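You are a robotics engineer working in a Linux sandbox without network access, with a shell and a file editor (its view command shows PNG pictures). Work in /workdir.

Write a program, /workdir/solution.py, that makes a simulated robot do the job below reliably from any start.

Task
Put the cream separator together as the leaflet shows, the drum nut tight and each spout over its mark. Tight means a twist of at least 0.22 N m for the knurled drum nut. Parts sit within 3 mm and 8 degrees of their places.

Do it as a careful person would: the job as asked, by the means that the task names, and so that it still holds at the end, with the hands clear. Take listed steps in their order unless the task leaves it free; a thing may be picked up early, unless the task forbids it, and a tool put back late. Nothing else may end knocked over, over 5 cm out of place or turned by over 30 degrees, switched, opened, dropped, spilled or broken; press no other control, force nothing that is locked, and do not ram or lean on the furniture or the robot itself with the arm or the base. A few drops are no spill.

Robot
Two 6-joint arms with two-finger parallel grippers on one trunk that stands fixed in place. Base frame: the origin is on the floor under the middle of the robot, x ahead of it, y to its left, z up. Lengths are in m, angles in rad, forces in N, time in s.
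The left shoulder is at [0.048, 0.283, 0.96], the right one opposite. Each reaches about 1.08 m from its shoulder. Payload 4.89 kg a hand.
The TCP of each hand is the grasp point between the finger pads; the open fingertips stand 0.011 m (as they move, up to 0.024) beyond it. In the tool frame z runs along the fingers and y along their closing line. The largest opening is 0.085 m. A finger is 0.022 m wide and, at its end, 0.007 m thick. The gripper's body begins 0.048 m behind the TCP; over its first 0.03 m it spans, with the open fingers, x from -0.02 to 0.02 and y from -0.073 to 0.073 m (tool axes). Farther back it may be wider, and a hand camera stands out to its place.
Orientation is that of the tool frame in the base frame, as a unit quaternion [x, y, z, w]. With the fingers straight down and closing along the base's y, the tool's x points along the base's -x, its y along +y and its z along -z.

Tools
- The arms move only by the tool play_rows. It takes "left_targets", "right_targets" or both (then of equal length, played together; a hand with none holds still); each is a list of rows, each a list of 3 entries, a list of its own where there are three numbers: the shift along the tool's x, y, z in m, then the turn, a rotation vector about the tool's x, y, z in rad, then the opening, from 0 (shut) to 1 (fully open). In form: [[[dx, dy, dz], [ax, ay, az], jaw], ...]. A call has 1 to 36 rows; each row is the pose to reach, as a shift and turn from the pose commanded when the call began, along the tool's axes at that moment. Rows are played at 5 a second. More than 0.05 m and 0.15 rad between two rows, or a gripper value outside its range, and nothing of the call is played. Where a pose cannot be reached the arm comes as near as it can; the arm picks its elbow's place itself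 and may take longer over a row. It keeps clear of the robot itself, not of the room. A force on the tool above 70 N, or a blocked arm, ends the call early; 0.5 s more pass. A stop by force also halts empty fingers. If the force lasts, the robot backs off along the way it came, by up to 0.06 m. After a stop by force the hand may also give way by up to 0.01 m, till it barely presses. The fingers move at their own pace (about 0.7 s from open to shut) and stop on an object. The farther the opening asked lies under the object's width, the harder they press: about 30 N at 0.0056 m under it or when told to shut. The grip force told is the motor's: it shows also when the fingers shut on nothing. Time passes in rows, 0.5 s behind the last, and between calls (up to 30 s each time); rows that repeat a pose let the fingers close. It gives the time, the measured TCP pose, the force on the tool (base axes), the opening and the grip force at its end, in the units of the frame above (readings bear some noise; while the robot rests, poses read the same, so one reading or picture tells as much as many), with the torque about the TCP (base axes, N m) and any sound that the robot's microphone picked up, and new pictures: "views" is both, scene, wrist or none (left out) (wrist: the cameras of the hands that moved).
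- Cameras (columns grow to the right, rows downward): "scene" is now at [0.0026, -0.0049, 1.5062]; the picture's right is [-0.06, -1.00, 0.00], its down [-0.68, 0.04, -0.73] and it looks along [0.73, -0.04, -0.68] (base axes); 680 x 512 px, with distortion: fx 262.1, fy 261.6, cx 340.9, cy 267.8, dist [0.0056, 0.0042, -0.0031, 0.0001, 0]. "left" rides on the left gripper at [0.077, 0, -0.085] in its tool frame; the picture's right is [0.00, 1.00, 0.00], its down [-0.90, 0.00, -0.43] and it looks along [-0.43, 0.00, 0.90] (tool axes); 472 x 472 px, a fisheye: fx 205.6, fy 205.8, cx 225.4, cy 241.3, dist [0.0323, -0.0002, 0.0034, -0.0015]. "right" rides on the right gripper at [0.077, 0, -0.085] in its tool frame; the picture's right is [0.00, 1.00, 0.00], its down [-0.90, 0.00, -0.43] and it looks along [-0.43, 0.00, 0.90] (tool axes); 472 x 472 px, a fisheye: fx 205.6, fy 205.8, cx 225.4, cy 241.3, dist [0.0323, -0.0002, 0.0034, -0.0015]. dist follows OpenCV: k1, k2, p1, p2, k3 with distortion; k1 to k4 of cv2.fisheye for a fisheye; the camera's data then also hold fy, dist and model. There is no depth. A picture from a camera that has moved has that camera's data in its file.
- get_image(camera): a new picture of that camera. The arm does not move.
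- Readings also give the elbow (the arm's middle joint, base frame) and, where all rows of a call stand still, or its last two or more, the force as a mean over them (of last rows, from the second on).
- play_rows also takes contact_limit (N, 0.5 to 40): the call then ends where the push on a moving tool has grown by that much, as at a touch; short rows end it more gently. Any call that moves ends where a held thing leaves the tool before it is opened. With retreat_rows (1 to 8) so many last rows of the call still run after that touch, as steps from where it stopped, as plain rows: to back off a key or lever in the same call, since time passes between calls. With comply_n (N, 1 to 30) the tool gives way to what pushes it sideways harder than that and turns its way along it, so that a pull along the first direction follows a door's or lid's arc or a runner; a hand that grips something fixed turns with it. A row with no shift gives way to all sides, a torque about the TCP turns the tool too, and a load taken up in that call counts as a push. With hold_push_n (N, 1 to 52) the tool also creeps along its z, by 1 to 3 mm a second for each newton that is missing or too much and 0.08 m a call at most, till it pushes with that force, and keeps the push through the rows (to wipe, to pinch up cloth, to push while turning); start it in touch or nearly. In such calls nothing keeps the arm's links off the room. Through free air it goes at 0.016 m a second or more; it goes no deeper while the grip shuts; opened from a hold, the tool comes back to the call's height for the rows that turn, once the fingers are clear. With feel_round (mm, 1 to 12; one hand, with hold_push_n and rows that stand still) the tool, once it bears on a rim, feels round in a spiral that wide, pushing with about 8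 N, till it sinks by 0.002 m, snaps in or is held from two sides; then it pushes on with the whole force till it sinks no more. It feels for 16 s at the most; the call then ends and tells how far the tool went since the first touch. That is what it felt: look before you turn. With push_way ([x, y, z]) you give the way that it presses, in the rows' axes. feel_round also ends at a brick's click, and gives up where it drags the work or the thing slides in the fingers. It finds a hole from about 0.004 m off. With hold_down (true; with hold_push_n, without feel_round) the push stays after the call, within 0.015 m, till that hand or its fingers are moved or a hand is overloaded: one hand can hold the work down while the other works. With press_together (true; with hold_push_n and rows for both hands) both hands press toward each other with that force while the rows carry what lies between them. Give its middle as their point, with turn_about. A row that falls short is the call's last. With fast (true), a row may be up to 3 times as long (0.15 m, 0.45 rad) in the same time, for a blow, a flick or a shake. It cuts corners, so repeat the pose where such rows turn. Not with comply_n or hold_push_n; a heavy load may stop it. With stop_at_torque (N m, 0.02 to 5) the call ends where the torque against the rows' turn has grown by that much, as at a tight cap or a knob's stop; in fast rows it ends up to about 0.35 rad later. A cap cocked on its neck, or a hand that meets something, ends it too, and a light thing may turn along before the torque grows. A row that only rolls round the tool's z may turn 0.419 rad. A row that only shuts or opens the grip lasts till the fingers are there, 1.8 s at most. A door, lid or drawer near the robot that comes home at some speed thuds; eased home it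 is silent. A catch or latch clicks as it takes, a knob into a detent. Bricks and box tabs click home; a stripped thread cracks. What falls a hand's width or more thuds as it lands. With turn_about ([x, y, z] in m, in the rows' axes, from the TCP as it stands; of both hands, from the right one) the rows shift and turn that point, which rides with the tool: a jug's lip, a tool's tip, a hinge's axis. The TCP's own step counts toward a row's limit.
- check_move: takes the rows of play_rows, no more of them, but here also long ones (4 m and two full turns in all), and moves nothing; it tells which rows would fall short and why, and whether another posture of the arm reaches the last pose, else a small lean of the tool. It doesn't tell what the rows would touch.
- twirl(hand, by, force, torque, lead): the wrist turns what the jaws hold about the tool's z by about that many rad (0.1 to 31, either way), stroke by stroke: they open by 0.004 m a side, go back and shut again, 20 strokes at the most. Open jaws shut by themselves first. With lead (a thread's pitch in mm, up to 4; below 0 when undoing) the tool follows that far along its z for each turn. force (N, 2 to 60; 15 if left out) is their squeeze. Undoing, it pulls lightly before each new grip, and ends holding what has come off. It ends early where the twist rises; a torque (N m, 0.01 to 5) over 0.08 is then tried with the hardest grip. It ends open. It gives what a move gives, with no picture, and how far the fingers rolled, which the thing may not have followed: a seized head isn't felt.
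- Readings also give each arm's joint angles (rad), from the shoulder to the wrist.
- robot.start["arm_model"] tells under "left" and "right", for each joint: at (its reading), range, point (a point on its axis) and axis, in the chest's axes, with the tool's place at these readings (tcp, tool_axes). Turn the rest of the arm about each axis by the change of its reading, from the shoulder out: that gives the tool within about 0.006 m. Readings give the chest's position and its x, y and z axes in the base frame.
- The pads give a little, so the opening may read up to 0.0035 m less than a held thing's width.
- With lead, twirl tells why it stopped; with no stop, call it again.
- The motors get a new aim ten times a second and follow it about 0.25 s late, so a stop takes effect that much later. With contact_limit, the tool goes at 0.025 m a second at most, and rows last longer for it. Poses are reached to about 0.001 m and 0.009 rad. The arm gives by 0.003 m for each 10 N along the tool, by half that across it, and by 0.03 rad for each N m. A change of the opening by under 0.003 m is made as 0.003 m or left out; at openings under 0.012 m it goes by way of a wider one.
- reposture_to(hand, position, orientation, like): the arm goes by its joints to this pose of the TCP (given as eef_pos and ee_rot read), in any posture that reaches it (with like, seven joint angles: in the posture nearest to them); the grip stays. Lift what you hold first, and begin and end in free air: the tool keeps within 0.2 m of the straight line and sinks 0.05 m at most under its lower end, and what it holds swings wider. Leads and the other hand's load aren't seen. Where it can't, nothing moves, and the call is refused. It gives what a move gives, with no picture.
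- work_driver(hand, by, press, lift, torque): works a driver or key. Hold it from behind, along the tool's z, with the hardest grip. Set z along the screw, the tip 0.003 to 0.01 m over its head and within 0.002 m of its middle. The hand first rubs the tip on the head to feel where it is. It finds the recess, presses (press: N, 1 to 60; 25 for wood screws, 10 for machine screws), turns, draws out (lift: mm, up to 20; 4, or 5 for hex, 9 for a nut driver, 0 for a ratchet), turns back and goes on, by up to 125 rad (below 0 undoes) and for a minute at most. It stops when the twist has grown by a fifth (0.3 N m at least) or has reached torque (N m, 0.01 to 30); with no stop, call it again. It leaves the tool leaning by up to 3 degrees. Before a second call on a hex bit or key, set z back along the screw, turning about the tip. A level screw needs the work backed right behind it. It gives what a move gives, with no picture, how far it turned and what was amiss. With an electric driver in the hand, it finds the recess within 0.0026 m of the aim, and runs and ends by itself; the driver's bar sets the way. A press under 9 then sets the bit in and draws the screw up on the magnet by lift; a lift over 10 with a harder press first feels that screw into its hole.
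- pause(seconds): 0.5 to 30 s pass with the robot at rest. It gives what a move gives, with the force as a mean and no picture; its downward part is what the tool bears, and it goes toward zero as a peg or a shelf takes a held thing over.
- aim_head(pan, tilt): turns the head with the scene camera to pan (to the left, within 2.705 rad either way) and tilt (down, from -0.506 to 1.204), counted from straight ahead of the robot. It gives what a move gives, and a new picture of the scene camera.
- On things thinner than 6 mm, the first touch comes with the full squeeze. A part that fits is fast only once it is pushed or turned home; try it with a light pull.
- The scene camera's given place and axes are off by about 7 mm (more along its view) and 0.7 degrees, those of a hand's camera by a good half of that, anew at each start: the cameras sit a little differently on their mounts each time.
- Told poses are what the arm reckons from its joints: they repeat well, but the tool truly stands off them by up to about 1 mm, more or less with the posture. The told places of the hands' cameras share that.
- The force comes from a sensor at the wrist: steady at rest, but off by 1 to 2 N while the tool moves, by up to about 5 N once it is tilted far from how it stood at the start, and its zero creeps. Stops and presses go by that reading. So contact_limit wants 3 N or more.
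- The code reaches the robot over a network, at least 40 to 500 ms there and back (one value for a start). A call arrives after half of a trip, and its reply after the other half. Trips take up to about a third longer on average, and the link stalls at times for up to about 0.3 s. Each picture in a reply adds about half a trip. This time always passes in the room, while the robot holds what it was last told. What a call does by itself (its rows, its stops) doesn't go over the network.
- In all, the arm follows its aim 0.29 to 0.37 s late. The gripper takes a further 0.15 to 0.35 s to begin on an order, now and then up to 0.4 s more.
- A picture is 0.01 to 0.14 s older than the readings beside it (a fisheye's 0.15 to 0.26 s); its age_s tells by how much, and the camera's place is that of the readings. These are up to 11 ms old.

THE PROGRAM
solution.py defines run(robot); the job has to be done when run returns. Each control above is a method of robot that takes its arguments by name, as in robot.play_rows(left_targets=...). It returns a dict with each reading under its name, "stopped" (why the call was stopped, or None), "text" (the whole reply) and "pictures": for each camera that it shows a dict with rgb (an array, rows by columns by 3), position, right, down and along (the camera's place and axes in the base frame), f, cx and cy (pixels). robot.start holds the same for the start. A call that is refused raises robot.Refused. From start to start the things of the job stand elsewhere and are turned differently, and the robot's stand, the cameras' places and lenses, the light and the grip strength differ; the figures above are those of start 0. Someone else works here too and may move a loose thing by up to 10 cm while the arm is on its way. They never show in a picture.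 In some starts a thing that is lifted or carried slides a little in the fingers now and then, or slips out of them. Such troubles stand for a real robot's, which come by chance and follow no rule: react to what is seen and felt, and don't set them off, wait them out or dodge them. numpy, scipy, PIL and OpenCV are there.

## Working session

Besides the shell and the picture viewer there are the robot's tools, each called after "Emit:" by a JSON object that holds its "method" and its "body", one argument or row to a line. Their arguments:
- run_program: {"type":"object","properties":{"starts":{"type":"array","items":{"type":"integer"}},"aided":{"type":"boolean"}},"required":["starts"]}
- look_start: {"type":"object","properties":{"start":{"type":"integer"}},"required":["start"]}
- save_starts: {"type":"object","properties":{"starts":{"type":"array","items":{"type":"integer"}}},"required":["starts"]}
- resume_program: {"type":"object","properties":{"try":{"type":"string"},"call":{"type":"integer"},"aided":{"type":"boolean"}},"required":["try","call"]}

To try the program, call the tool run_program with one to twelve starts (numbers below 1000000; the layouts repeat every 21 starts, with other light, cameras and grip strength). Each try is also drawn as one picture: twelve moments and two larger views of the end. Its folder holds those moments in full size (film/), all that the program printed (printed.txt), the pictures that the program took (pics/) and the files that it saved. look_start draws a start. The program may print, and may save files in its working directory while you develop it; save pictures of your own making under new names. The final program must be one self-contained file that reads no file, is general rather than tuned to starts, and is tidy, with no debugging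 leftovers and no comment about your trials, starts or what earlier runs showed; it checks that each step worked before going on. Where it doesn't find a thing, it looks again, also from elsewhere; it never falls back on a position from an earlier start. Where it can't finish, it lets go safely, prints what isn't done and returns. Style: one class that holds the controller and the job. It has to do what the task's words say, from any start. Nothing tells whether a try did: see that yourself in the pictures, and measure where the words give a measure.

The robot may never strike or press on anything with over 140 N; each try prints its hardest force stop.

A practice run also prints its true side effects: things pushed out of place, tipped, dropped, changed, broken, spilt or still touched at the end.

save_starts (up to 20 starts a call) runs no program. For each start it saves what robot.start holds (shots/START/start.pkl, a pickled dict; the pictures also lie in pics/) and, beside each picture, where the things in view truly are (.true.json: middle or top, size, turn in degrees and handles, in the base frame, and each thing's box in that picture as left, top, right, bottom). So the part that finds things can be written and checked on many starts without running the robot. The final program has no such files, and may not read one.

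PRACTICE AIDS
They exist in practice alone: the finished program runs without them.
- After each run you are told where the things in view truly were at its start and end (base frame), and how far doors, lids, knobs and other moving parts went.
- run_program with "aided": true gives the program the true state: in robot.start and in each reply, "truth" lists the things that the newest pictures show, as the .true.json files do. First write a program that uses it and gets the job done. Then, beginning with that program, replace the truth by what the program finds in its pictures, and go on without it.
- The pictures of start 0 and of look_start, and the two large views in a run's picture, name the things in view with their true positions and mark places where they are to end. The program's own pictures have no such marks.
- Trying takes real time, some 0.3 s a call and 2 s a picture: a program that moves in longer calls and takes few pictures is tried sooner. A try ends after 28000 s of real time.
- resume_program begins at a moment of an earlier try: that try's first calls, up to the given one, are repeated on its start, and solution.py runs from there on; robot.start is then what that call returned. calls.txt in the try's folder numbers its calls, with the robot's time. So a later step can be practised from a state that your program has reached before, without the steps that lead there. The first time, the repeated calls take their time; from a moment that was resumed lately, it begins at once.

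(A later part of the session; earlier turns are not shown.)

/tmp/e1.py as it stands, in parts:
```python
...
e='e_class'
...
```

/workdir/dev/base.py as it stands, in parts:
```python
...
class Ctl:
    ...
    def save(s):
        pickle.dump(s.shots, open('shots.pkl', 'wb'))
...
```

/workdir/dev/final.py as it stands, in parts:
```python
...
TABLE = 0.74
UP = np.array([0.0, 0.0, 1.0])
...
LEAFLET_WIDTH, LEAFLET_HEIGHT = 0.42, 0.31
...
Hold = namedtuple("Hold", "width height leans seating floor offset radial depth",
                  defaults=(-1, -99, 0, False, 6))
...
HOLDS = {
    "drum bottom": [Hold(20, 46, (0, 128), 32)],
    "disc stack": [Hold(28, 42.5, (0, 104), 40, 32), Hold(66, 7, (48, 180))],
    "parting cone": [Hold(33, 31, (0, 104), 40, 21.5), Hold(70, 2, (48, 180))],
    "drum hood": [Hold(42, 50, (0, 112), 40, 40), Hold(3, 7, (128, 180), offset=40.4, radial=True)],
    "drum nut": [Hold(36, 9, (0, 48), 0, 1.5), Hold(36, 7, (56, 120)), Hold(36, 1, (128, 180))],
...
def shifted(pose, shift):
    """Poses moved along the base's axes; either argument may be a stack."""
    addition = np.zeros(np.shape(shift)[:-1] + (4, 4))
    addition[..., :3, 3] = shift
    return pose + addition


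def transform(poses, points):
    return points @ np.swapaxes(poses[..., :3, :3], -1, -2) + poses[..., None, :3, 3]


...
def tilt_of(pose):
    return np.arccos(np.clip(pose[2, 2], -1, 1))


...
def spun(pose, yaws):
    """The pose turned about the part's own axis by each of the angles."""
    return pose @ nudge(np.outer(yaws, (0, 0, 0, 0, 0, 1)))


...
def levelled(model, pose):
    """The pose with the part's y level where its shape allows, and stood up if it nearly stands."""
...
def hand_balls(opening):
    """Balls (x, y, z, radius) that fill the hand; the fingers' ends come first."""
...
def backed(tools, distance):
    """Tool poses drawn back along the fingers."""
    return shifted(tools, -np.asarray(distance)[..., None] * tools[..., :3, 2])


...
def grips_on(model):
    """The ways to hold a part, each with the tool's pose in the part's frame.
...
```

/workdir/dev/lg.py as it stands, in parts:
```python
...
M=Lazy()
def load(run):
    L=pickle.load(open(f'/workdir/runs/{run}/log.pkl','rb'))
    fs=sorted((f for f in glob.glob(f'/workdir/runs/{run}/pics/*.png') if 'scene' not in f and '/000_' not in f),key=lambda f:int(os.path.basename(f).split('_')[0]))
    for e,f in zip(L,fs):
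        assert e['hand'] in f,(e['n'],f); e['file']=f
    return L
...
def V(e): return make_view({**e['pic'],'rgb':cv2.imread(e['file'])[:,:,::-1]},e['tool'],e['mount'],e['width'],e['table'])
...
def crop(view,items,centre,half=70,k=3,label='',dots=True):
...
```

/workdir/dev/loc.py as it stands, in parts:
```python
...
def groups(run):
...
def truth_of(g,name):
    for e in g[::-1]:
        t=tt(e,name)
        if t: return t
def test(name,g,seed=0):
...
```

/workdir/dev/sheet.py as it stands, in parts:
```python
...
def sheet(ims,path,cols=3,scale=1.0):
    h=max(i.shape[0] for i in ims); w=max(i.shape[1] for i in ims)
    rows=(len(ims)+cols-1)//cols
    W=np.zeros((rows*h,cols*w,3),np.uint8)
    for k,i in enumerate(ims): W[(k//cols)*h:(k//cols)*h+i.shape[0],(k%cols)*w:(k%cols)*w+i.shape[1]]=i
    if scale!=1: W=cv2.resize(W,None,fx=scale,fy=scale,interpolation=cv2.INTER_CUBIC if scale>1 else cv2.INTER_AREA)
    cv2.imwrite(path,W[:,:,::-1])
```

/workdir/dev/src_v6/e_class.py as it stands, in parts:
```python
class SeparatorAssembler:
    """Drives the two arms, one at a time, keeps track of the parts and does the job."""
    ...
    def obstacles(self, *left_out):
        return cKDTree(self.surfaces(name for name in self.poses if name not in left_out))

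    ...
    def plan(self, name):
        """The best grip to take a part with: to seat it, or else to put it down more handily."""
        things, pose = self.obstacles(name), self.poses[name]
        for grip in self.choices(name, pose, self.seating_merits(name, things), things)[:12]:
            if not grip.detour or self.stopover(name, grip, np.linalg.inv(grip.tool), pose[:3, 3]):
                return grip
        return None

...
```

```bash
cd /workdir && cat runs/024_start251/printed.txt | head -20; ls runs/024_start251/pics | head; python - <<'E'
from PIL import Image, ImageDraw
d='runs/024_start222/pics/'
names=['058_left','061_left','065_left','079_left','082_left','086_left','089_left','093_left','097_left']
im=Image.new('RGB',(472*3,472*3))
for i,n in enumerate(names):
    p=Image.open(d+n+'.png').convert('RGB'); ImageDraw.Draw(p).text((4,4),n,fill='yellow'); im.paste(p,(472*(i%3),472*(i//3)))
im.save('dev/o_caught.png')
E
```

```text
000_left.json
000_left.png
000_right.json
000_right.png
000_scene.json
000_scene.png
004_scene.json
004_scene.png
008_left.json
008_left.png
```

View /workdir/dev/o_caught.png

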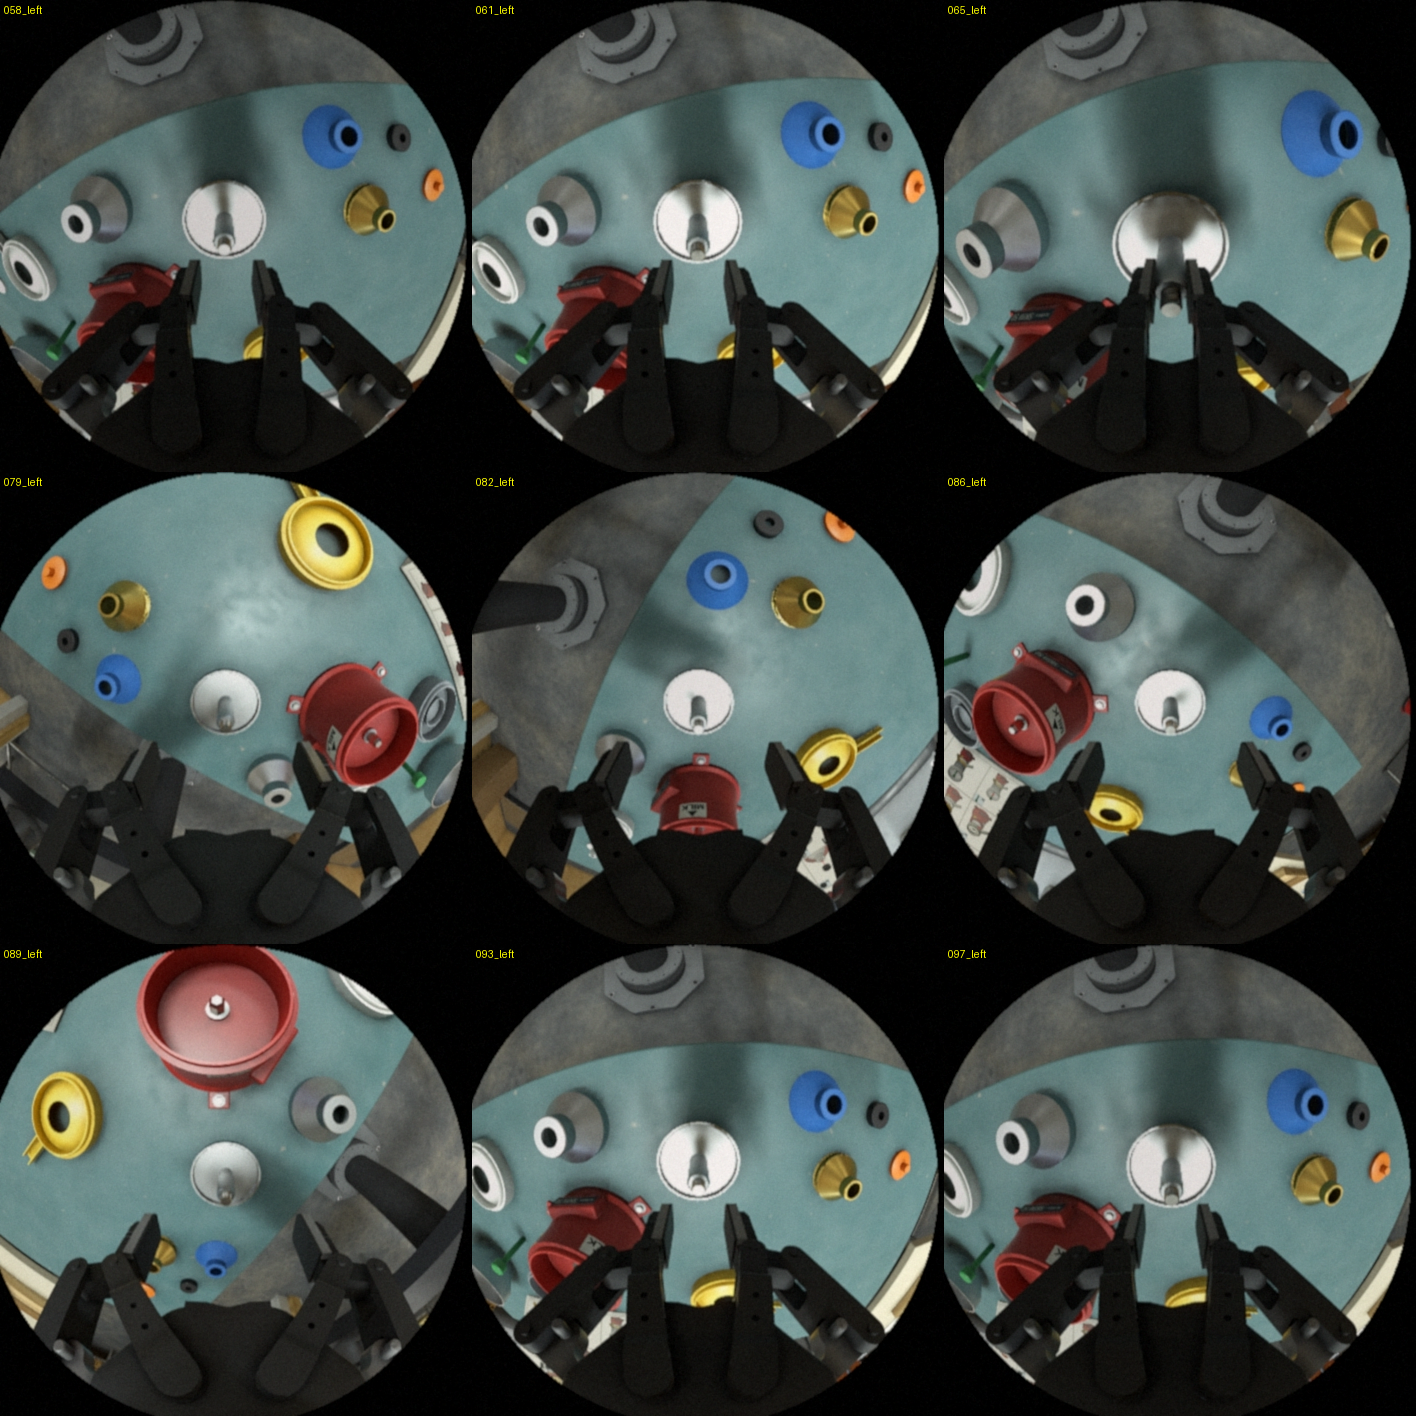

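Emit:
{"method": "run_program", "body": {
  "starts": [272]
}}

```text
start 272: the program ran to its end; ended at 891 s after 363 calls; force stops 0; side effects: none; picture: runs/025_start272/film.png
truly, at the start (base frame, m): drum bottom middle [0.676, 0.163, 0.779], turned -78.0 degrees; disc stack middle [0.722, 0.494, 0.764], turned -83.0 degrees; parting cone middle [0.833, 0.384, 0.758], turned 51.0 degrees; drum hood middle [0.92, 0.099, 0.77], turned 160.0 degrees; milk spout middle [0.662, -0.125, 0.754], turned -134.0 degrees; cream spout middle [1.018, 0.286, 0.754], turned 66.0 degrees; float chamber middle [0.87, -0.216, 0.76], turned 169.0 degrees; milk float middle [0.591, 0.356, 0.752], turned -36.0 degrees; supply tank middle [0.882, -0.402, 0.781], turned -90.0 degrees; tank tap middle [0.725, -0.313, 0.785], turned 42.0 degrees; knurled drum nut middle [0.78, 0.285, 0.747], turned -61.0 degrees; tap holder middle [0.695, -0.39, 0.756], turned -90.0 degrees
truly, at the end (base frame, m): milk spout middle [0.777, 0.028, 0.854], turned -140.0 degrees; cream spout middle [0.777, -0.027, 0.876], turned -41.0 degrees; float chamber middle [0.8, -0.001, 0.904], turned -171.0 degrees; milk float middle [0.8, 0.0, 0.913], turned -125.0 degrees; supply tank middle [0.8, 0.0, 0.959], turned -42.0 degrees; tank tap middle [0.8, 0.0, 0.977], turned 62.0 degrees; tap holder middle [0.695, -0.39, 0.756], turned -90.0 degrees
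```

```bash
cd /workdir && cmp solution.py dev/solution_v6.py && cat > solution.py <<'E'
def run(robot):
    for line in robot.start["text"].split("\n"):
        if not line.startswith(("right", "chest", "head", "left_joint", "left_elbow")):
            print(line[:400])
    print("stopped:", robot.start["stopped"])
    robot.get_image(camera="left")
    reply = robot.pause(seconds=0.5)
    print("after pause: width", reply["left_gripper_width"], "force", reply["left_contact_force"])
E
echo probe in place
```

```text
probe in place
```

Emit:
{"method": "resume_program", "body": {
  "try": "024_start222",
  "call": 51
}}

```text
start 222: the program ran to its end; ended at 117 s after 2 calls; force stops 0; side effects: cs bowl is still touched; picture: runs/026_start222/film.png
truly, at the start (base frame, m): drum bottom middle [0.701, 0.154, 0.779], turned 112.0 degrees; disc stack middle [0.731, 0.336, 0.764], turned 167.0 degrees; parting cone middle [0.635, 0.297, 0.758], turned -89.0 degrees; drum hood middle [0.644, 0.013, 0.77], turned -148.0 degrees; milk spout middle [0.656, -0.224, 0.754], turned -56.0 degrees; cream spout middle [0.968, 0.216, 0.754], turned 147.0 degrees; float chamber middle [0.933, -0.156, 0.76], turned 96.0 degrees; milk float middle [0.717, 0.477, 0.752], turned 173.0 degrees; supply tank middle [0.905, -0.374, 0.781], turned -20.0 degrees; tank tap middle [0.821, -0.189, 0.785], turned -123.0 degrees; knurled drum nut middle [0.644, 0.397, 0.747], turned 61.0 degrees; tap holder middle [0.695, -0.39, 0.756], turned -90.0 degrees
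truly, at the end (base frame, m): drum bottom middle [0.701, 0.154, 0.779], turned 115.0 degrees; disc stack middle [0.731, 0.336, 0.764], turned 167.0 degrees; parting cone middle [0.635, 0.297, 0.758], turned -89.0 degrees; drum hood middle [0.644, 0.013, 0.77], turned -148.0 degrees; milk spout middle [0.656, -0.224, 0.754], turned -56.0 degrees; cream spout middle [0.968, 0.216, 0.754], turned 147.0 degrees; float chamber middle [0.933, -0.156, 0.76], turned 96.0 degrees; milk float middle [0.717, 0.477, 0.752], turned 173.0 degrees; supply tank middle [0.905, -0.374, 0.781], turned -20.0 degrees; tank tap middle [0.821, -0.189, 0.785], turned -123.0 degrees; knurled drum nut middle [0.644, 0.397, 0.747], turned 61.0 degrees; tap holder middle [0.695, -0.39, 0.756], turned -90.0 degrees
time: 115.7
left_eef_pos: [0.7018, 0.1534, 0.8296]
left_ee_rot: [0.132, 0.991, 0.0, -0.001]
left_contact_force: [0.2, -0.1, -0.4]
left_wrist_torque: [-0.01, -0.01, 0.01]
left_gripper_width: 0.0112
left_grasp_force: 39.0
left joints allow a turn about the tool's z of: [2.967, -2.967]
stopped in row 5 (left hand): the held thing left the tool; the commanded pose is now the measured one
stopped: stopped in row 5 (left hand): the held thing left the tool; the commanded pose is now the measured one
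after pause: width 0.0112 force [-0.1, -0.5, -0.3]
```

```bash
cd /workdir && cp dev/solution_v6.py solution.py && cmp solution.py dev/solution_v6.py && echo restored; cat dev/ed.py; cat dev/drops.py; cat dev/loc.py; cat dev/lg.py; ls runs | tr '\n' ' ' | cut -c1-3000
```

```text
restored
import re
def sub(path, old, new, count=1):
    path='/workdir/src/'+path+'.py'; s=open(path).read(); assert old in s, (path, old); open(path,'w').write(s.replace(old,new,count))
def fn(path, name, new=''):
    """Replace (or remove) a module-level function."""
    path='/workdir/src/'+path+'.py'; s=open(path).read().rstrip('\n'); m=re.search(r'\n\n\ndef '+name+r'\(.*?(?=\n\n\n[A-Za-z#]|\Z)', s, re.S); assert m, name
    open(path,'w').write(s[:m.start()]+('\n\n\n'+new.strip('\n') if new else '')+s[m.end():]+'\n')
def method(name, new=''):
    path='/workdir/src/e_class.py'; s=open(path).read(); m=re.search(r'\n\n    def '+name+r'\(.*?(?=\n\n    def |\n\n    # [A-Z]|\n\n\ndef )', s, re.S); assert m, name
    open(path,'w').write(s[:m.start()]+('\n\n'+new.strip('\n') if new else '')+s[m.end():])
def add(path, new):
    open('/workdir/src/'+path+'.py','a').write('\n\n'+new.strip('\n')+'\n')


DROP_P, DROP_LOW, DROP_PARTS = 0.36, 0.25, list(STEPS)
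plain_play = Debug.play


def dropping_play(s, tools, **k):
    if not hasattr(s, 'dice'):
        s.dice = np.random.default_rng(int(abs(s.robot.start['pictures']['scene']['rgb'].astype(int).sum())) + SEED); s.dropped = []
    names = [f.name for f in traceback.extract_stack()[-4:-1]]
    if s.load and names[-1] == 'travel' and names[-2] == 'seat' and s.load.name in DROP_PARTS and s.load.name not in s.dropped:
        s.dropped.append(s.load.name)
        if s.dice.random() < DROP_P:
            tools = list(tools); n = max(1, int(len(tools) * s.dice.uniform(DROP_LOW, 1.0))); load, s.load = s.load, None
            first = max(0, n - 4)
            if first and plain_play(s, tools[:first]): raise StepFailed(f'the {load.name} was dropped')
            part = (tools + [tools[-1]] * 4)[first:n + 3]
            rows = [[c[:3].tolist(), c[3:].tolist(), 0 if first + i < n - 2 else min(1, (load.grip.width + 0.012) / FULL_OPENING)] for i, c in enumerate(change_between(s.aim, t) for t in part)]
            s.reading = s.robot.play_rows(**{s.hand + '_targets': rows}); s.aim = s.tool() if s.reading['stopped'] else part[-1]
            s.say('DROP', load.name, f'{n}/{len(tools)}', s.rel(tools[n - 1] @ load.pose))
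            s.reading = s.robot.pause(seconds=0.5)
            raise StepFailed(f'the {load.name} was dropped')
    return plain_play(s, tools, **k)


Debug.play = dropping_play
SEED = 9
SPARE_ATTEMPTS = 16
exec(open('dev/lg.py').read())
import re
def groups(run):
    L=load(run); G=[]; cur=[]
    for e in L:
        if 'look_round' in e['why']:
            cur.append(e)
            if len(cur)==4: G.append(cur); cur=[]
    names=re.findall(r'FIND AGAIN ([a-z ]+?) (?:\[|None)|^#(\d+) ',open(f'/workdir/runs/{run}/trace.txt').read())
    T=[(int(m[0]),m[1]) for m in re.findall(r'^#(\d+) t=\d+ FIND AGAIN ([a-z]+ [a-z]+)',open(f'/workdir/runs/{run}/trace.txt').read(),re.M)]
    return [([nm for n,nm in T if n<g[0]['n']][-1],g) for g in G]
def truth_of(g,name):
    for e in g[::-1]:
        t=tt(e,name)
        if t: return t
def test(name,g,seed=0):
    e=g[-1]; views=[V(x) for x in g]; P={k:v for k,v in e['poses'].items() if k!=name}; m=M[name]; H=P['housing']
    known=np.vstack([transform(p,M[k].cloud) for k,p in P.items()])
    place=np.mean([x['tool'][:3,3] for x in g],0); place[2]=TABLE
    t0=time.time()
    views=[without_edges_of(hidden_by(v,known),[(M[k],p) for k,p in P.items()]) for v in views]
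    top=max(P[k][2,3]+M[k].height for k in ['housing']+e['seated'])
    guesses=[shifted(H,(STEPS[name]*MM+np.arange(0,max(top+0.012-TABLE-STEPS[name]*MM,0.002),MM))[:,None]*UP)]
    sp=table_spots().reshape(-1,3); sp=sp[np.hypot(*(sp-place)[:,:2].T)<0.13]
    guesses.append(search(views,m,sp)[0][None])
    poses,scores=locate(views,m,place,relief_of(known),guesses,np.random.default_rng(seed))
    t=truth_of(g,name); o=np.argsort(-scores); s=''
    def c(p): return (p@(0,0.0,m.height/2,1))[:3]+(0.036*p[:3,0] if 'spout' in name else 0)
    def ok(p): return t and np.linalg.norm(c(p)-t['centre'])<0.005 and (abs(np.degrees(tilt_of(p))-t['tilt'])<8 or name=='drum nut' and abs(180-np.degrees(tilt_of(p))-t['tilt'])<8)
    good=[scores[i] for i in o if ok(poses[i])]; bad=[i for i in o if not ok(poses[i])]
    print(e['n'],name,'true',t and (np.round((np.array(t['centre'])-H[:3,3])*1000),t['tilt'],round(np.hypot(*(place-t['centre'])[:2])*1000)),'good %.2f'%good[0] if good else 'NONE', bad and 'bad %.2f %s %.0f'%(scores[bad[0]],np.round((c(poses[bad[0]])-H[:3,3])*1000),np.degrees(tilt_of(poses[bad[0]]))),'%.0fs'%(time.time()-t0),flush=True)
    return views,poses[o],scores[o]
if __name__=='__main__':
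    for a in sys.argv[1:]:
        run,_,k=a.partition(':'); G=groups(run); print(run,len(G))
        for name,g in (G[:int(k)] if k else G): test(name,g)
import sys,pickle,time,os,glob,json; sys.path.insert(0,'/workdir/dev')
exec(''.join(open(f'/workdir/src/{f}.py').read() for f in ('a_head','b_colours','b_job','c_funcs','d_kin')))
from sheet import sheet
np.set_printoptions(precision=2,suppress=True,linewidth=200)
class Lazy(dict):
    def __missing__(s,k): s[k]=build_model(k); return s[k]
M=Lazy()
def load(run):
    L=pickle.load(open(f'/workdir/runs/{run}/log.pkl','rb'))
    fs=sorted((f for f in glob.glob(f'/workdir/runs/{run}/pics/*.png') if 'scene' not in f and '/000_' not in f),key=lambda f:int(os.path.basename(f).split('_')[0]))
    for e,f in zip(L,fs):
        assert e['hand'] in f,(e['n'],f); e['file']=f
    return L
def at(L,n): return min(L,key=lambda e:abs(e['n']-n))
def V(e): return make_view({**e['pic'],'rgb':cv2.imread(e['file'])[:,:,::-1]},e['tool'],e['mount'],e['width'],e['table'])
def tt(e,name):
    for t in e['truth'] or []:
        if t['name'].endswith(name): return t
def tp(e,name):
    t=tt(e,name)
    if t:
        c=np.array(t['centre'][:2])
        if 'spout' in name:
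            a=np.radians(t['yaw']); c=c+0.036*np.array([-np.sin(a),np.cos(a)])
        return pose_of([*c,t['foot_top_z'][0]],np.radians(t['yaw']-90))
def crop(view,items,centre,half=70,k=3,label='',dots=True):
    c=np.round(project(view,np.array(centre)[None])[0][0]).astype(int)
    A=np.array([[k,0,-(c[0]-half)*k+(k-1)/2],[0,k,-(c[1]-half)*k+(k-1)/2]],float)
    im=cv2.warpAffine(np.clip(view.rgb,0,255).astype(np.uint8),A,(int(2*half*k),int(2*half*k)),flags=cv2.INTER_CUBIC)
    for j,(m,pose) in enumerate(items):
        px,d,own,seen=visible_edges(view,m,pose)
        for q in px[seen]@A[:,:2].T+A[:,2]: cv2.circle(im,(int(q[0]*16),int(q[1]*16)),18,[(255,0,255),(0,255,0),(255,255,0)][j%3],-1,cv2.LINE_AA,4)
    cv2.putText(im,label,(4,14),0,0.5,(255,255,255),1,cv2.LINE_AA)
    return im
003_start0 004_start0 005_start0 006_start1 006_start10 006_start11 006_start13 006_start15 006_start17 006_start2 006_start4 006_start6 006_start9 007_start1 008_start17 008_start2 009_start1 010_start0 010_start2 010_start4 010_start6 011_start1 011_start4 011_start6 012_start0 012_start13 012_start2 012_start4 012_start6 012_start9 013_start0 013_start13 013_start3 013_start4 013_start6 013_start9 014_start1 014_start10 014_start11 014_start12 014_start14 014_start5 014_start7 014_start8 015_start22 015_start23 015_start26 015_start28 015_start29 015_start31 015_start32 015_start33 015_start35 015_start36 015_start37 015_start38 016_start26 017_start26 018_start102 018_start103 018_start110 018_start113 019_start0 019_start1 019_start10 019_start11 019_start2 019_start3 019_start4 019_start5 019_start6 019_start7 019_start8 019_start9 020_start1 020_start3 020_start4 020_start6 020_start8 020_start9 021_start6 022_start20 022_start27 022_start40 022_start57 022_start58 022_start60 022_start63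 022_start67 022_start70 022_start72 022_start76 022_start80 023_start10 023_start12 023_start13 023_start14 023_start15 023_start16 023_start17 023_start18 023_start19 023_start2 023_start20 023_start4 024_start211 024_start212 024_start213 024_start215 024_start218 024_start220 024_start221 024_start222 024_start224 024_start237 024_start250 024_start251 025_start272 026_start222 
```

```bash
cd /workdir && for d in runs/01[2-8]_start* runs/021_start*; do [ -f $d/trace.txt ] && grep -H " DROP " $d/trace.txt | sed 's#runs/##; s#/trace.txt##' | cut -c1-150; done; echo; python dev/sum.py 023 18 17 10 15 13
```

```text
014_start1:#54 t=118 DROP drum bottom 12/15 [ -5.3  19.6 139.4] tilt 0.0 yaw -18
014_start1:#147 t=328 DROP disc stack 8/14 [-82.2  69.1 193.2] tilt 0.0 yaw -3
014_start1:#196 t=433 DROP parting cone 21/27 [-25.1  85.8 185.9] tilt 0.0 yaw -25
014_start1:#257 t=557 DROP drum hood 9/13 [ 39.2  30.6 180.3] tilt 0.1 yaw -0
014_start1:#409 t=903 DROP drum nut 19/20 [ -0.7   0.3 166. ] tilt 0.0 yaw -0
014_start1:#493 t=1255 DROP milk spout 43/61 [-168.2  -49.2  183.9] tilt 0.2 yaw 51
014_start1:#567 t=1425 DROP float chamber 14/17 [  0.6 -20.  183. ] tilt 0.0 yaw 17
014_start1:#886 t=2184 DROP supply tank 9/26 [  91.9 -414.3  219.3] tilt 0.2 yaw 4
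014_start1:#934 t=2288 DROP tank tap 10/26 [-168.7 -343.3  287.2] tilt 0.0 yaw -0
014_start10:#79 t=160 DROP disc stack 11/16 [ 10.8  73.6 185.5] tilt 0.1 yaw -5
014_start10:#149 t=300 DROP drum hood 11/13 [ -0.1   0.2 180.7] tilt 0.0 yaw -0
014_start10:#257 t=574 DROP drum nut 11/22 [-97.8 206.1 178.9] tilt 0.1 yaw -20
014_start10:#314 t=852 DROP milk spout 12/17 [-28.6 -80.6 184.1] tilt 0.4 yaw 117
014_start11:#78 t=164 DROP disc stack 10/19 [-80.7 185.5 184.7] tilt 0.2 yaw -4
014_start11:#148 t=314 DROP drum hood 8/19 [100.2 139.1 116.9] tilt 0.1 yaw -0
014_start11:#197 t=422 DROP drum nut 12/20 [  9.2 165.5 178.9] tilt 0.2 yaw -10
014_start11:#258 t=714 DROP milk spout 24/47 [-158.7 -148.2  185.5] tilt 0.2 yaw 14
014_start11:#330 t=872 DROP cream spout 20/42 [ 16.3 226.4 188.9] tilt 0.4 yaw -16
014_start11:#377 t=982 DROP float chamber 11/15 [ 17.7 -41.9 181.6] tilt 0.1 yaw 8
014_start11:#840 t=2265 DROP milk float 24/27 [ -3.3  20.9 214. ] tilt 0.0 yaw -67
014_start12:#99 t=220 DROP parting cone 15/21 [-44.9  80.9 182.5] tilt 0.0 yaw -15
014_start12:#146 t=325 DROP drum hood 6/16 [-145.3   81.7  135.3] tilt 0.2 yaw 0
014_start12:#195 t=440 DROP drum nut 21/24 [ -7.8  19.2 178.9] tilt 0.0 yaw -48
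014_start12:#292 t=851 DROP milk spout 30/63 [-217.2  -87.8  178.1] tilt 0.1 yaw -25
014_start12:#389 t=1079 DROP milk float 20/27 [-20.1 114.2 214.2] tilt 0.1 yaw -38
014_start14:#98 t=185 DROP parting cone 9/23 [-83.9 331.9 182.5] tilt 0.2 yaw -7
014_start5:#55 t=117 DROP drum bottom 8/15 [-106.5   89.   139.4] tilt 0.3 yaw -0
014_start5:#104 t=217 DROP disc stack 16/24 [-54.2 145.1 173.1] tilt 0.2 yaw -26
014_start5:#231 t=635 DROP milk spout 59/61 [ -0.    0.  180.6] tilt 0.0 yaw 130
014_start7:#55 t=116 DROP drum bottom 8/15 [-15.7 134.5 131.5] tilt 0.1 yaw -2
014_start7:#110 t=220 DROP disc stack 9/16 [-78.2 105.1 173.1] tilt 0.1 yaw 0
014_start8:#148 t=318 DROP drum hood 14/16 [  0.2   0.4 180.7] tilt 0.0 yaw -10
014_start8:#372 t=991 DROP milk spout 17/19 [  0.    0.  181.4] tilt 0.0 yaw 130
015_start26:#172 t=489 DROP milk spout 0/57 [ -46.6 -187.4   55.1] tilt 0.3 yaw 110 seat
015_start32:#392 t=937 DROP supply tank 0/5 [  79.7 -406.9   25.4] tilt 0.1 yaw 0 move
015_start32:#511 t=1150 DROP supply tank 0/22 [ -45.1 -248.6  216.8] tilt 0.4 yaw 0 seat
015_start33:#212 t=597 DROP cream spout 0/47 [ 35.4 194.9 128.4] tilt 0.2 yaw -130 seat
015_start35:#171 t=519 DROP milk spout 0/5 [ -99.  -138.9   25.3] tilt 0.4 yaw -151 move
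015_start35:#198 t=593 DROP milk spout 0/5 [-103.5 -141.    24.3] tilt 0.6 yaw -151 move
015_start35:#284 t=806 DROP cream spout 0/69 [149.1 441.6  21.6] tilt 0.1 yaw -131 seat
015_start36:#80 t=167 DROP disc stack 0/17 [-76.3 243.9  23.5] tilt 0.4 yaw -23 seat
015_start36:#173 t=351 DROP drum nut 0/12 [ -5.3 112.6 107.9] tilt 0.4 yaw -10 seat

023_start10 seated 8 easy 3
  #78 disc stack r11 z176: <.14 19,33,132/115 T30,26,74/79> <.10 151,338,27/20 T30,26,74/79> <.09 140,342,30/23 T30,26,74/79> !is not to be seen <.01 171,-447,74/59 T30,26,74/79> <.10 146,338,32/22 T30,26,74/79> <.09 142,340,30/20 T30,26,74/79> <.31 12,10,114/78 T30,26,74/79> l0w28l40^40 OK
  #263 parting cone r59 z176: <.01 192,-26,41/129 T?> <.59 -136,561,37/179 T?> l2w70l176^3 <.45 -125,536,33/121 T-141,537,-24/120> put l1w33l96^25 <.62 -138,543,0/0 ok> put l0w33l0^0 OK
  #651 milk float r40 z207: <.31 -21,123,24/178 T-16,124,-12/141> <.15 -17,125,2/5 T-16,124,-12/141> <.15 -49,87,89/60 T-16,124,-12/141> l1w49l128^50 !is not where it was <.17 -17,126,2/3 T-16,124,-12/141> <.14 -56,75,113/59 T-16,124,-12/141> <.18 -21,123,22/176 T-16,124,-12/141> l1w49l128^48 !is not where it was <.17 -17,125,3/3 T-16,124,-12/141> <.11 -56,71,118/59 T-16,124,-12/141> <.16 -16,127,0/3 T-16,124,-12/141> l0w14l8^8 !is not where it was <.10 -17,125,3/3 T-16,124,-12/141> <.15 -50,88,88/60 T-16,124,-12/1 LOST
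023_start13 seated 4 easy 0
  #166 drum nut r11 z176: <.12 -126,-88,20/102 T-78,-598,-747/90> <.13 -44,712,17/90 T-78,-598,-747/90> <.30 249,680,18/86 T-78,-598,-747/90> PUSH !there is no way to take <.29 402,659,18/90 T-78,-598,-747/90> <.22 128,632,18/91 T-78,-598,-747/90> <.17 158,-641,15/88 T-78,-598,-747/90> <.17 -117,-78,30/54 T-78,-598,-747/90> PUSH !there is no way to take <.26 252,685,16/87 T-78,-598,-747/90> <.09 -6,689,17/90 T-78,-598,-747/90> <.18 -118,-60,25/57 T-78,-598,-747/90> <.10 -245,475,0/3 T-78,-598,-747/90> <.27 261,686, LOST
023_start15 seated 0 easy 0
  #55 drum bottom r61 z129: <.10 -101,-180,71/132 T-41,208,-51/122> <.20 231,-103,46/76 T-41,208,-51/122> <.18 222,-281,40/59 T-41,208,-51/122> <.11 -60,-221,26/12 T-41,208,-51/122> PUSH !there is no way to take <.18 221,-192,39/59 T-41,208,-51/122> <.20 222,-58,37/55 T-41,208,-51/122> <.14 314,-230,46/121 T-41,208,-51/122> <.13 -89,-190,74/132 T-41,208,-51/122> <.09 -59,-224,29/11 T-41,208,-51/122> <.06 -126,-621,44/81 T-41,208,-51/122> PUSH !there is no way to take <.18 216,-209,33/49 T-41,208,-51/122> <.20 224,- LOST
023_start17 seated 8 easy 2
  #151 drum hood r67 z176: <.45 0,130,45/117 T3,157,-32/116> l1w42l80^37 put l0w42l0^0 OK
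  #451 milk float r19 z206: <.33 1,0,183/142 T-5,4,143/141> <.35 1,0,183/142 T-5,4,143/141> l1w49l104^37 !is not where it was <.21 -4,3,176/38 T-5,4,143/141> <.18 1,0,184/142 T-5,4,143/141> <.18 -5,3,172/27 T-5,4,143/141> r0w14l32^6 !is not between the finge <.23 -4,3,176/38 T-5,4,143/141> <.23 -4,3,175/39 T-5,4,143/141> <.22 1,0,184/142 T-5,4,143/141> <.19 -5,3,176/38 T-5,4,143/141> r0w14l32^6 !has moved <.22 -4,3,176/38 T-5,4,143/141> <.24 -4,3,175/39 T-5,4,143/141> <.22 1,0,183/142 T-5,4,143/141> <.19 -4,3,175/3 LOST
023_start18 seated 11 easy 3
  #212 cream spout r40 z178: <.05 13,48,188/129 T0,261,0/180> <.66 56,216,29/180 T0,261,0/180> r0w22l0^0 OK
  #632 tank tap r44 z252: <.25 3,-57,195/67 T-21,-20,180/84> <.02 -111,-36,75/44 T-21,-20,180/84> <.02 -230,604,2/83 T-21,-20,180/84> <.30 3,-58,198/84 T-21,-20,180/84> PUSH !there is no way to take <.34 4,-58,198/84 T-21,-20,180/84> <.02 -165,249,9/88 T-21,-20,180/84> <.03 -230,548,3/83 T-21,-20,180/84> <.30 4,-58,199/86 T-21,-20,180/84> PUSH !there is no way to take <.34 4,-58,198/84 T-21,-20,180/84> PUSH !there is no way to take <.35 4,-58,198/84 T-21,-20,180/84> PUSH !there is no way to take <.35 4,-58,198/84 T LOST
```

```bash
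cd /workdir && grep -n "tank tap" runs/023_start18/trace.txt | cut -c1-210 | head -30; ls runs/023_start18/film; cat dev/sheet.py
```

```text
235:#619 t=1613 PLAN tank tap right value 1.65 detour 0 w 26 lean 8 world 8   [ -40.5 -411.9    0. ] tilt 0.0 yaw -0 1.2s
236:#623 t=1626   sight tank tap ev 0.63 edge 0.78 [ -40.6 -412.1    0. ] tilt 0.0 yaw 0 true [ -41.4 -411.7    0. ] tilt 0 yaw -247.0
237:#625 t=1628   sight tank tap ev 0.63 edge 0.79 [ -40.7 -411.8    0. ] tilt 0.0 yaw -0 true [ -41.4 -411.7    0. ] tilt 0 yaw -247.0
240:#630 t=1637   load tank tap 0.83 0.83 0.83 kept at [ -40.8 -411.9   25.5] tilt 0.1 yaw -0 true [ -41.4 -411.7   25. ] tilt 0 yaw -247.0
242:#632 t=1645 DROP tank tap 20/23 [  0.3 -44.4 251.7] tilt 0.0 yaw 30
243:#633 t=1646 FAILED the tank tap was dropped
244:#633 t=1646 RECOVER the tank tap was dropped
246:#635 t=1651 FIND AGAIN tank tap [ 0.8 -0.1  1.1]
247:#647 t=1677   locate tank tap 0.25 [  3.2 -56.6 195.4] tilt 67.0 yaw 135 true [-21.4 -19.7 180. ] tilt 84 yaw -234.0 31.2s
248:#674 t=1753   locate tank tap 0.02 [-111.4  -36.    75.4] tilt 44.0 yaw -36 true [-21.4 -19.7 180. ] tilt 84 yaw -234.0 34.0s
249:#687 t=1793   locate tank tap 0.02 [-229.5  604.1    2.2] tilt 82.7 yaw 4 true [-21.4 -19.7 180. ] tilt 84 yaw -234.0 43.8s
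250:#713 t=1862   locate tank tap 0.30 [  2.6 -58.2 197.7] tilt 84.5 yaw 141 true [-21.4 -19.7 180. ] tilt 84 yaw -234.0 35.2s
251:#713 t=1862 FOUND tank tap [  2.6 -58.2 197.7] tilt 84.5 yaw 123 true [-21.4 -19.7 180. ] tilt 84 yaw -234.0
254:#726 t=1903 NOPLAN tank tap [  2.6 -58.2 197.7] tilt 84.5 yaw 123
255:#726 t=1903 PUSH tank tap
256:#726 t=1903 FAILED there is no way to take hold of the tank tap
257:#726 t=1903 RECOVER there is no way to take hold of the tank tap
259:#728 t=1910 FIND AGAIN tank tap [ 0.8 -0.1  0.9]
260:#741 t=1944   locate tank tap 0.34 [  3.7 -58.  198.1] tilt 84.0 yaw 137 true [-21.4 -19.7 180. ] tilt 84 yaw -234.0 36.0s
261:#768 t=2020   locate tank tap 0.02 [-165.1  249.1    9.2] tilt 87.8 yaw 172 true [-21.4 -19.7 180. ] tilt 84 yaw -234.0 34.0s
262:#781 t=2060   locate tank tap 0.03 [-229.6  548.5    3.4] tilt 82.8 yaw 16 true [-21.4 -19.7 180. ] tilt 84 yaw -234.0 40.5s
263:#794 t=2102   locate tank tap 0.30 [  3.9 -58.3 198.9] tilt 85.6 yaw 130 true [-21.4 -19.7 180. ] tilt 84 yaw -234.0 37.7s
264:#794 t=2102 FOUND tank tap [  3.7 -58.  198.1] tilt 84.0 yaw 123 true [-21.4 -19.7 180. ] tilt 84 yaw -234.0
267:#807 t=2144 NOPLAN tank tap [  3.7 -58.  198.1] tilt 84.0 yaw 123
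268:#807 t=2144 PUSH tank tap
269:#807 t=2144 FAILED there is no way to take hold of the tank tap
270:#807 t=2144 RECOVER there is no way to take hold of the tank tap
272:#809 t=2151 FIND AGAIN tank tap [ 0.8 -0.1  0.9]
273:#822 t=2185   locate tank tap 0.34 [  3.7 -57.7 197.9] tilt 84.2 yaw 114 true [-21.4 -19.7 180. ] tilt 84 yaw -234.0 31.9s
274:#822 t=2185 FOUND tank tap [  3.7 -57.7 197.9] tilt 84.2 yaw 123 true [-21.4 -19.7 180. ] tilt 84 yaw -234.0
00_0s.png
01_50s.png
02_107s.png
03_242s.png
04_499s.png
05_772s.png
06_1069s.png
07_1324s.png
08_1632s.png
09_2231s.png
10_2751s.png
11_3217s.png
import sys,pickle,cv2,numpy as np
def sheet(ims,path,cols=3,scale=1.0):
    h=max(i.shape[0] for i in ims); w=max(i.shape[1] for i in ims)
    rows=(len(ims)+cols-1)//cols
    W=np.zeros((rows*h,cols*w,3),np.uint8)
    for k,i in enumerate(ims): W[(k//cols)*h:(k//cols)*h+i.shape[0],(k%cols)*w:(k%cols)*w+i.shape[1]]=i
    if scale!=1: W=cv2.resize(W,None,fx=scale,fy=scale,interpolation=cv2.INTER_CUBIC if scale>1 else cv2.INTER_AREA)
    cv2.imwrite(path,W[:,:,::-1])
```

```bash
cd /workdir && cat > dev/tap1.py <<'E'
exec(open('dev/loc.py').read())
G=groups('023_start18')
gs=[g for n,g in G if n=='tank tap']
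print([g[-1]['n'] for g in gs])
g=[g for g in gs if g[-1]['n']==741][0]
views,poses,scores=test('tank tap',g)
H=g[-1]['poses']['housing']
print(scores); print(poses[0]); print(truth_of(g,'tank tap'))
pickle.dump((g[-1]['poses'],g[-1]['housing'],g[-1]['seated'],poses[0]),open('dev/tap1.pkl','wb'))
c=H[:3,3]+(0,0,0.21)
sheet([crop(V(e),[(M['tank tap'],poses[0])],c,half=110,k=2,label=str(e['n'])) for e in g],'dev/o.png',cols=2)
E
OMP_NUM_THREADS=1 python dev/tap1.py
```

```text
Traceback (most recent call last):
  File "/workdir/dev/tap1.py", line 2, in <module>
    G=groups('023_start18')
  File "<string>", line 11, in groups
IndexError: list index out of range
```

View /workdir/dev/o.png

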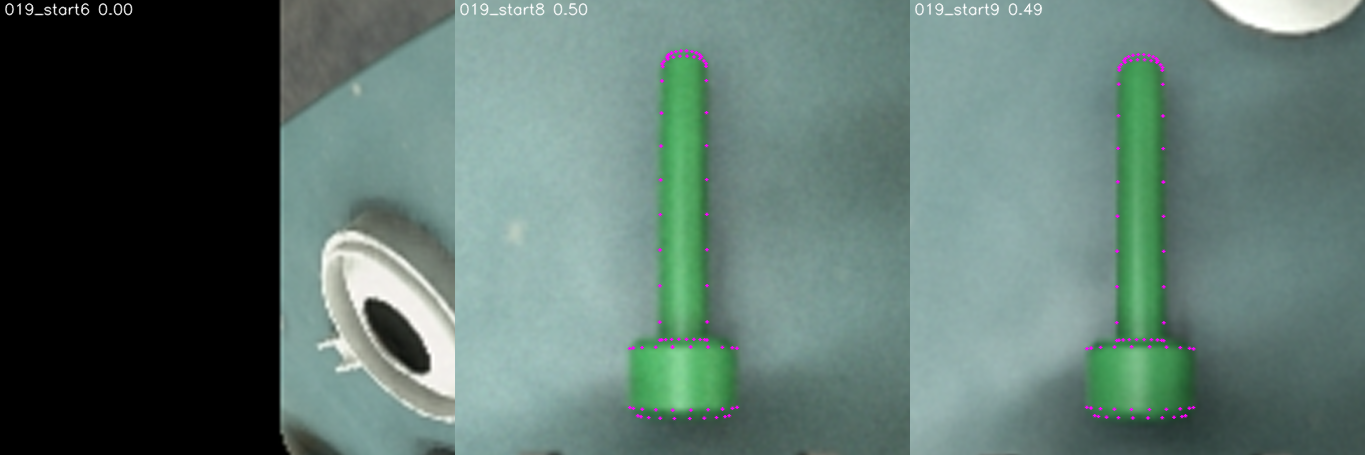

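```bash
cd /workdir && sed -i "s/return \[(\[nm for n,nm in T if n<g\[0\]\['n'\]\]\[-1\],g) for g in G\]/return [((['-']+[nm for n,nm in T if n<g[0]['n']])[-1] if 'find_near' in g[0]['why'] else 'inspect',g) for g in G]/" dev/loc.py && OMP_NUM_THREADS=1 python dev/tap1.py
```

```text
[647, 674, 687, 713, 741, 768, 781, 794, 822, 850, 878, 906, 934, 961, 974, 987, 1015, 1043, 1071, 1098, 1111, 1124, 1152]
741 tank tap true (array([-21., -20., 202.]), 84, 44) good 0.33 bad 0.12 [-41.   3. 240.] 170 8s
[0.33 0.33 0.33 0.32 0.12 0.12 0.1  0.05 0.02 0.  ]
[[-0.08 -0.83 -0.55  0.8 ]
 [ 0.07 -0.55  0.83 -0.11]
 [-0.99  0.03  0.1   0.94]
 [ 0.    0.    0.    1.  ]]
{'name': 'tank tap', 'centre': [0.779, -0.07, 0.942], 'size': [0.026, 0.026, 0.09], 'yaw': -144.0, 'tilt': 84, 'foot_top_z': [0.92, 0.964]}
```

View /workdir/dev/o.png

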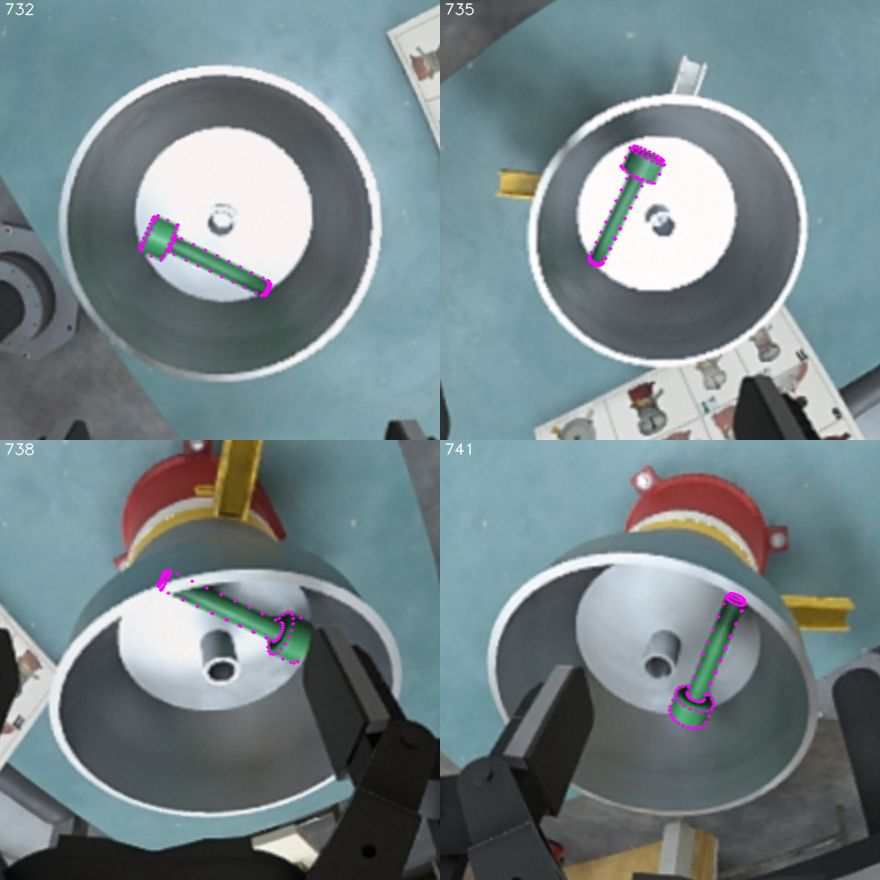

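```bash
cd /workdir && ls shots | head -3 && cat > dev/off.py <<'E'
exec(open('dev/lg.py').read())
exec(open('/workdir/src/e_class.py').read())
def job_for(poses, housing, seated):
    robot=SimpleNamespace(start=pickle.load(open(sorted(glob.glob('/workdir/shots/*/start.pkl'))[0],'rb')))
    j=SeparatorAssembler(robot); j.poses=dict(poses); j.housing=housing; j.seated=list(seated)
    j.table=ConvexHull([(0.55,-0.7),(0.55,0.7),(1.25,-0.7),(1.25,0.7)]).equations
    j.marks={'milk spout':np.radians(130),'cream spout':np.radians(-130)}
    j.leaflet=np.array([1.15,-0.2,TABLE])+np.mgrid[-0.015:0, -0.015:LEAFLET_WIDTH + 0.02:0.01, 0:LEAFLET_HEIGHT:0.01].reshape(3,-1).T
    return j
E
cat > dev/tap2.py <<'E'
exec(open('dev/off.py').read())
P,Hs,S,p=pickle.load(open('dev/tap1.pkl','rb'))
j=job_for(P,Hs,S); name='tank tap'; m=j.models[name]; j.poses[name]=p=levelled(m,p)
things=j.obstacles(name); print(j.plan(name))
for hold in [Hold(11.3,h,(48,120),72) for h in (15,25,35,45,55,60)]+[Hold(26,81,(48,120),72)]:
    HOLDS[name]=[hold]; best=[]
    for g in grips_on(m):
        tools=spun(p,g.spins)@g.tool; ok=(np.abs(tools[:,2,1])<0.6)&(tools[:,2,2]<-0.25)
        for t in tools[ok]:
            ways=np.array([t,backed(t,0.3*g.approach),backed(t,0.6*g.approach),shifted(t,0.01*UP),shifted(t,0.025*UP)])
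            b=hand_balls(g.opening); gaps=things.query(transform(ways,b[:,:3]))[0]-b[:,3]
            best.append((gaps.min()*1000,np.unravel_index(gaps.argmin(),gaps.shape),180-np.degrees(tilt_of(g.tool)),np.degrees(np.arcsin(t[2,1])),g.rank,g.seats,g.approach))
    best.sort(key=lambda e:-e[0]); print(hold[:2],[(round(e[0],1),tuple(map(int,e[1])),round(e[2]),round(e[3]),e[4],e[5]) for e in best[:3]])
print(np.degrees(m.rests))
E
OMP_NUM_THREADS=1 python dev/tap2.py
```

```text
0
1
10
None
(11.3, 15) [(np.float64(-0.8), (0, 1), 72, -15, 1, True), (np.float64(-0.8), (0, 2), 72, 15, 1, True), (np.float64(-1.1), (0, 2), 64, 15, 1, True)]
(11.3, 25) [(np.float64(-1.0), (0, 11), 72, 0, 1, True), (np.float64(-1.0), (0, 10), 72, 0, 1, True), (np.float64(-1.0), (0, 1), 80, -15, 1, False)]
(11.3, 35) [(np.float64(-0.8), (0, 3), 96, -15, 1, False), (np.float64(-0.8), (0, 0), 96, 15, 1, False), (np.float64(-0.9), (0, 5), 80, 0, 1, False)]
(11.3, 45) [(np.float64(-5.4), (3, 5), 112, -15, 1, False), (np.float64(-5.4), (3, 4), 112, 15, 1, False), (np.float64(-6.0), (0, 5), 96, 0, 1, False)]
(11.3, 55) [(np.float64(-5.7), (0, 5), 64, 0, 1, True), (np.float64(-5.7), (0, 4), 64, 0, 1, True), (np.float64(-6.1), (3, 5), 56, -15, 1, True)]
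(11.3, 60) [(np.float64(-3.4), (0, 13), 56, -15, 1, True), (np.float64(-3.4), (0, 12), 56, 15, 1, True), (np.float64(-3.6), (0, 5), 64, -15, 1, True)]
(26, 81) [(np.float64(3.1), (0, 3), 88, -15, 1, False), (np.float64(3.1), (0, 0), 88, 15, 1, False), (np.float64(2.2), (0, 3), 96, -15, 1, False)]
[[  0.    4. ]
 [ 84.5 159. ]
 [180.  180. ]]
```

```bash
cd /workdir && cat > dev/db1.py <<'E'
exec(open('dev/loc.py').read())
ims=[]
for run,name,k in (('023_start15','drum bottom',0),('023_start10','milk float',0),('023_start17','milk float',0)):
    gs=[g for n,g in groups(run) if n==name]
    t=None
    for g in gs:
        t=t or truth_of(g,name)
    d=[np.hypot(*(np.mean([x['tool'][:2,3] for x in g],0)-t['centre'][:2])) for g in gs]
    print(run,len(gs),np.round(d[:14],2),t)
    g=gs[int(np.argmin(np.round(d,2)))]
    views,poses,scores=test(name,g)
    ims+=[crop(V(e),[(M[name],poses[0])],t['centre'],half=55 if 'float' in name else 82.5,k=3 if 'float' in name else 2,label=f"{run} {e['n']}") for e in g]
sheet(ims,'dev/o.png',cols=4)
E
OMP_NUM_THREADS=1 python dev/db1.py
```

```text
023_start15 149 [0.22 0.21 0.57 0.44 0.37 0.21 0.58 0.22 0.44 0.86 0.34 0.21 0.57 0.22] {'name': 'drum bottom', 'centre': [0.759, 0.308, 0.765], 'size': [0.092, 0.092, 0.078], 'yaw': -157.0, 'tilt': 122, 'foot_top_z': [0.689, 0.841]}
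1180 drum bottom true (array([-41., 208.,  25.]), 122, 197) NONE bad 0.11 [302.  37.  26.] 120 8s
023_start10 23 [0.13 0.01 0.2  0.   0.2  0.13 0.01 0.2  0.13 0.   0.2  0.13 0.28 0.29] {'name': 'milk float', 'centre': [0.784, 0.174, 0.753], 'size': [0.049, 0.049, 0.023], 'yaw': 97.0, 'tilt': 141, 'foot_top_z': [0.728, 0.778]}
738 milk float true (array([-16., 124.,  13.]), 141, 5) NONE bad 0.17 [-17. 125.  14.] 3 8s
023_start17 46 [0.   0.04 0.01 0.09 0.08 0.   0.09 0.04 0.08 0.   0.09 0.04 0.08 0.  ] {'name': 'milk float', 'centre': [0.795, 0.004, 0.914], 'size': [0.049, 0.049, 0.023], 'yaw': 107.0, 'tilt': 141, 'foot_top_z': [0.883, 0.944]}
466 milk float true (array([ -5.,   4., 174.]), 141, 5) good 0.33 bad 0.21 [  2.  -0. 184.] 38 8s
```

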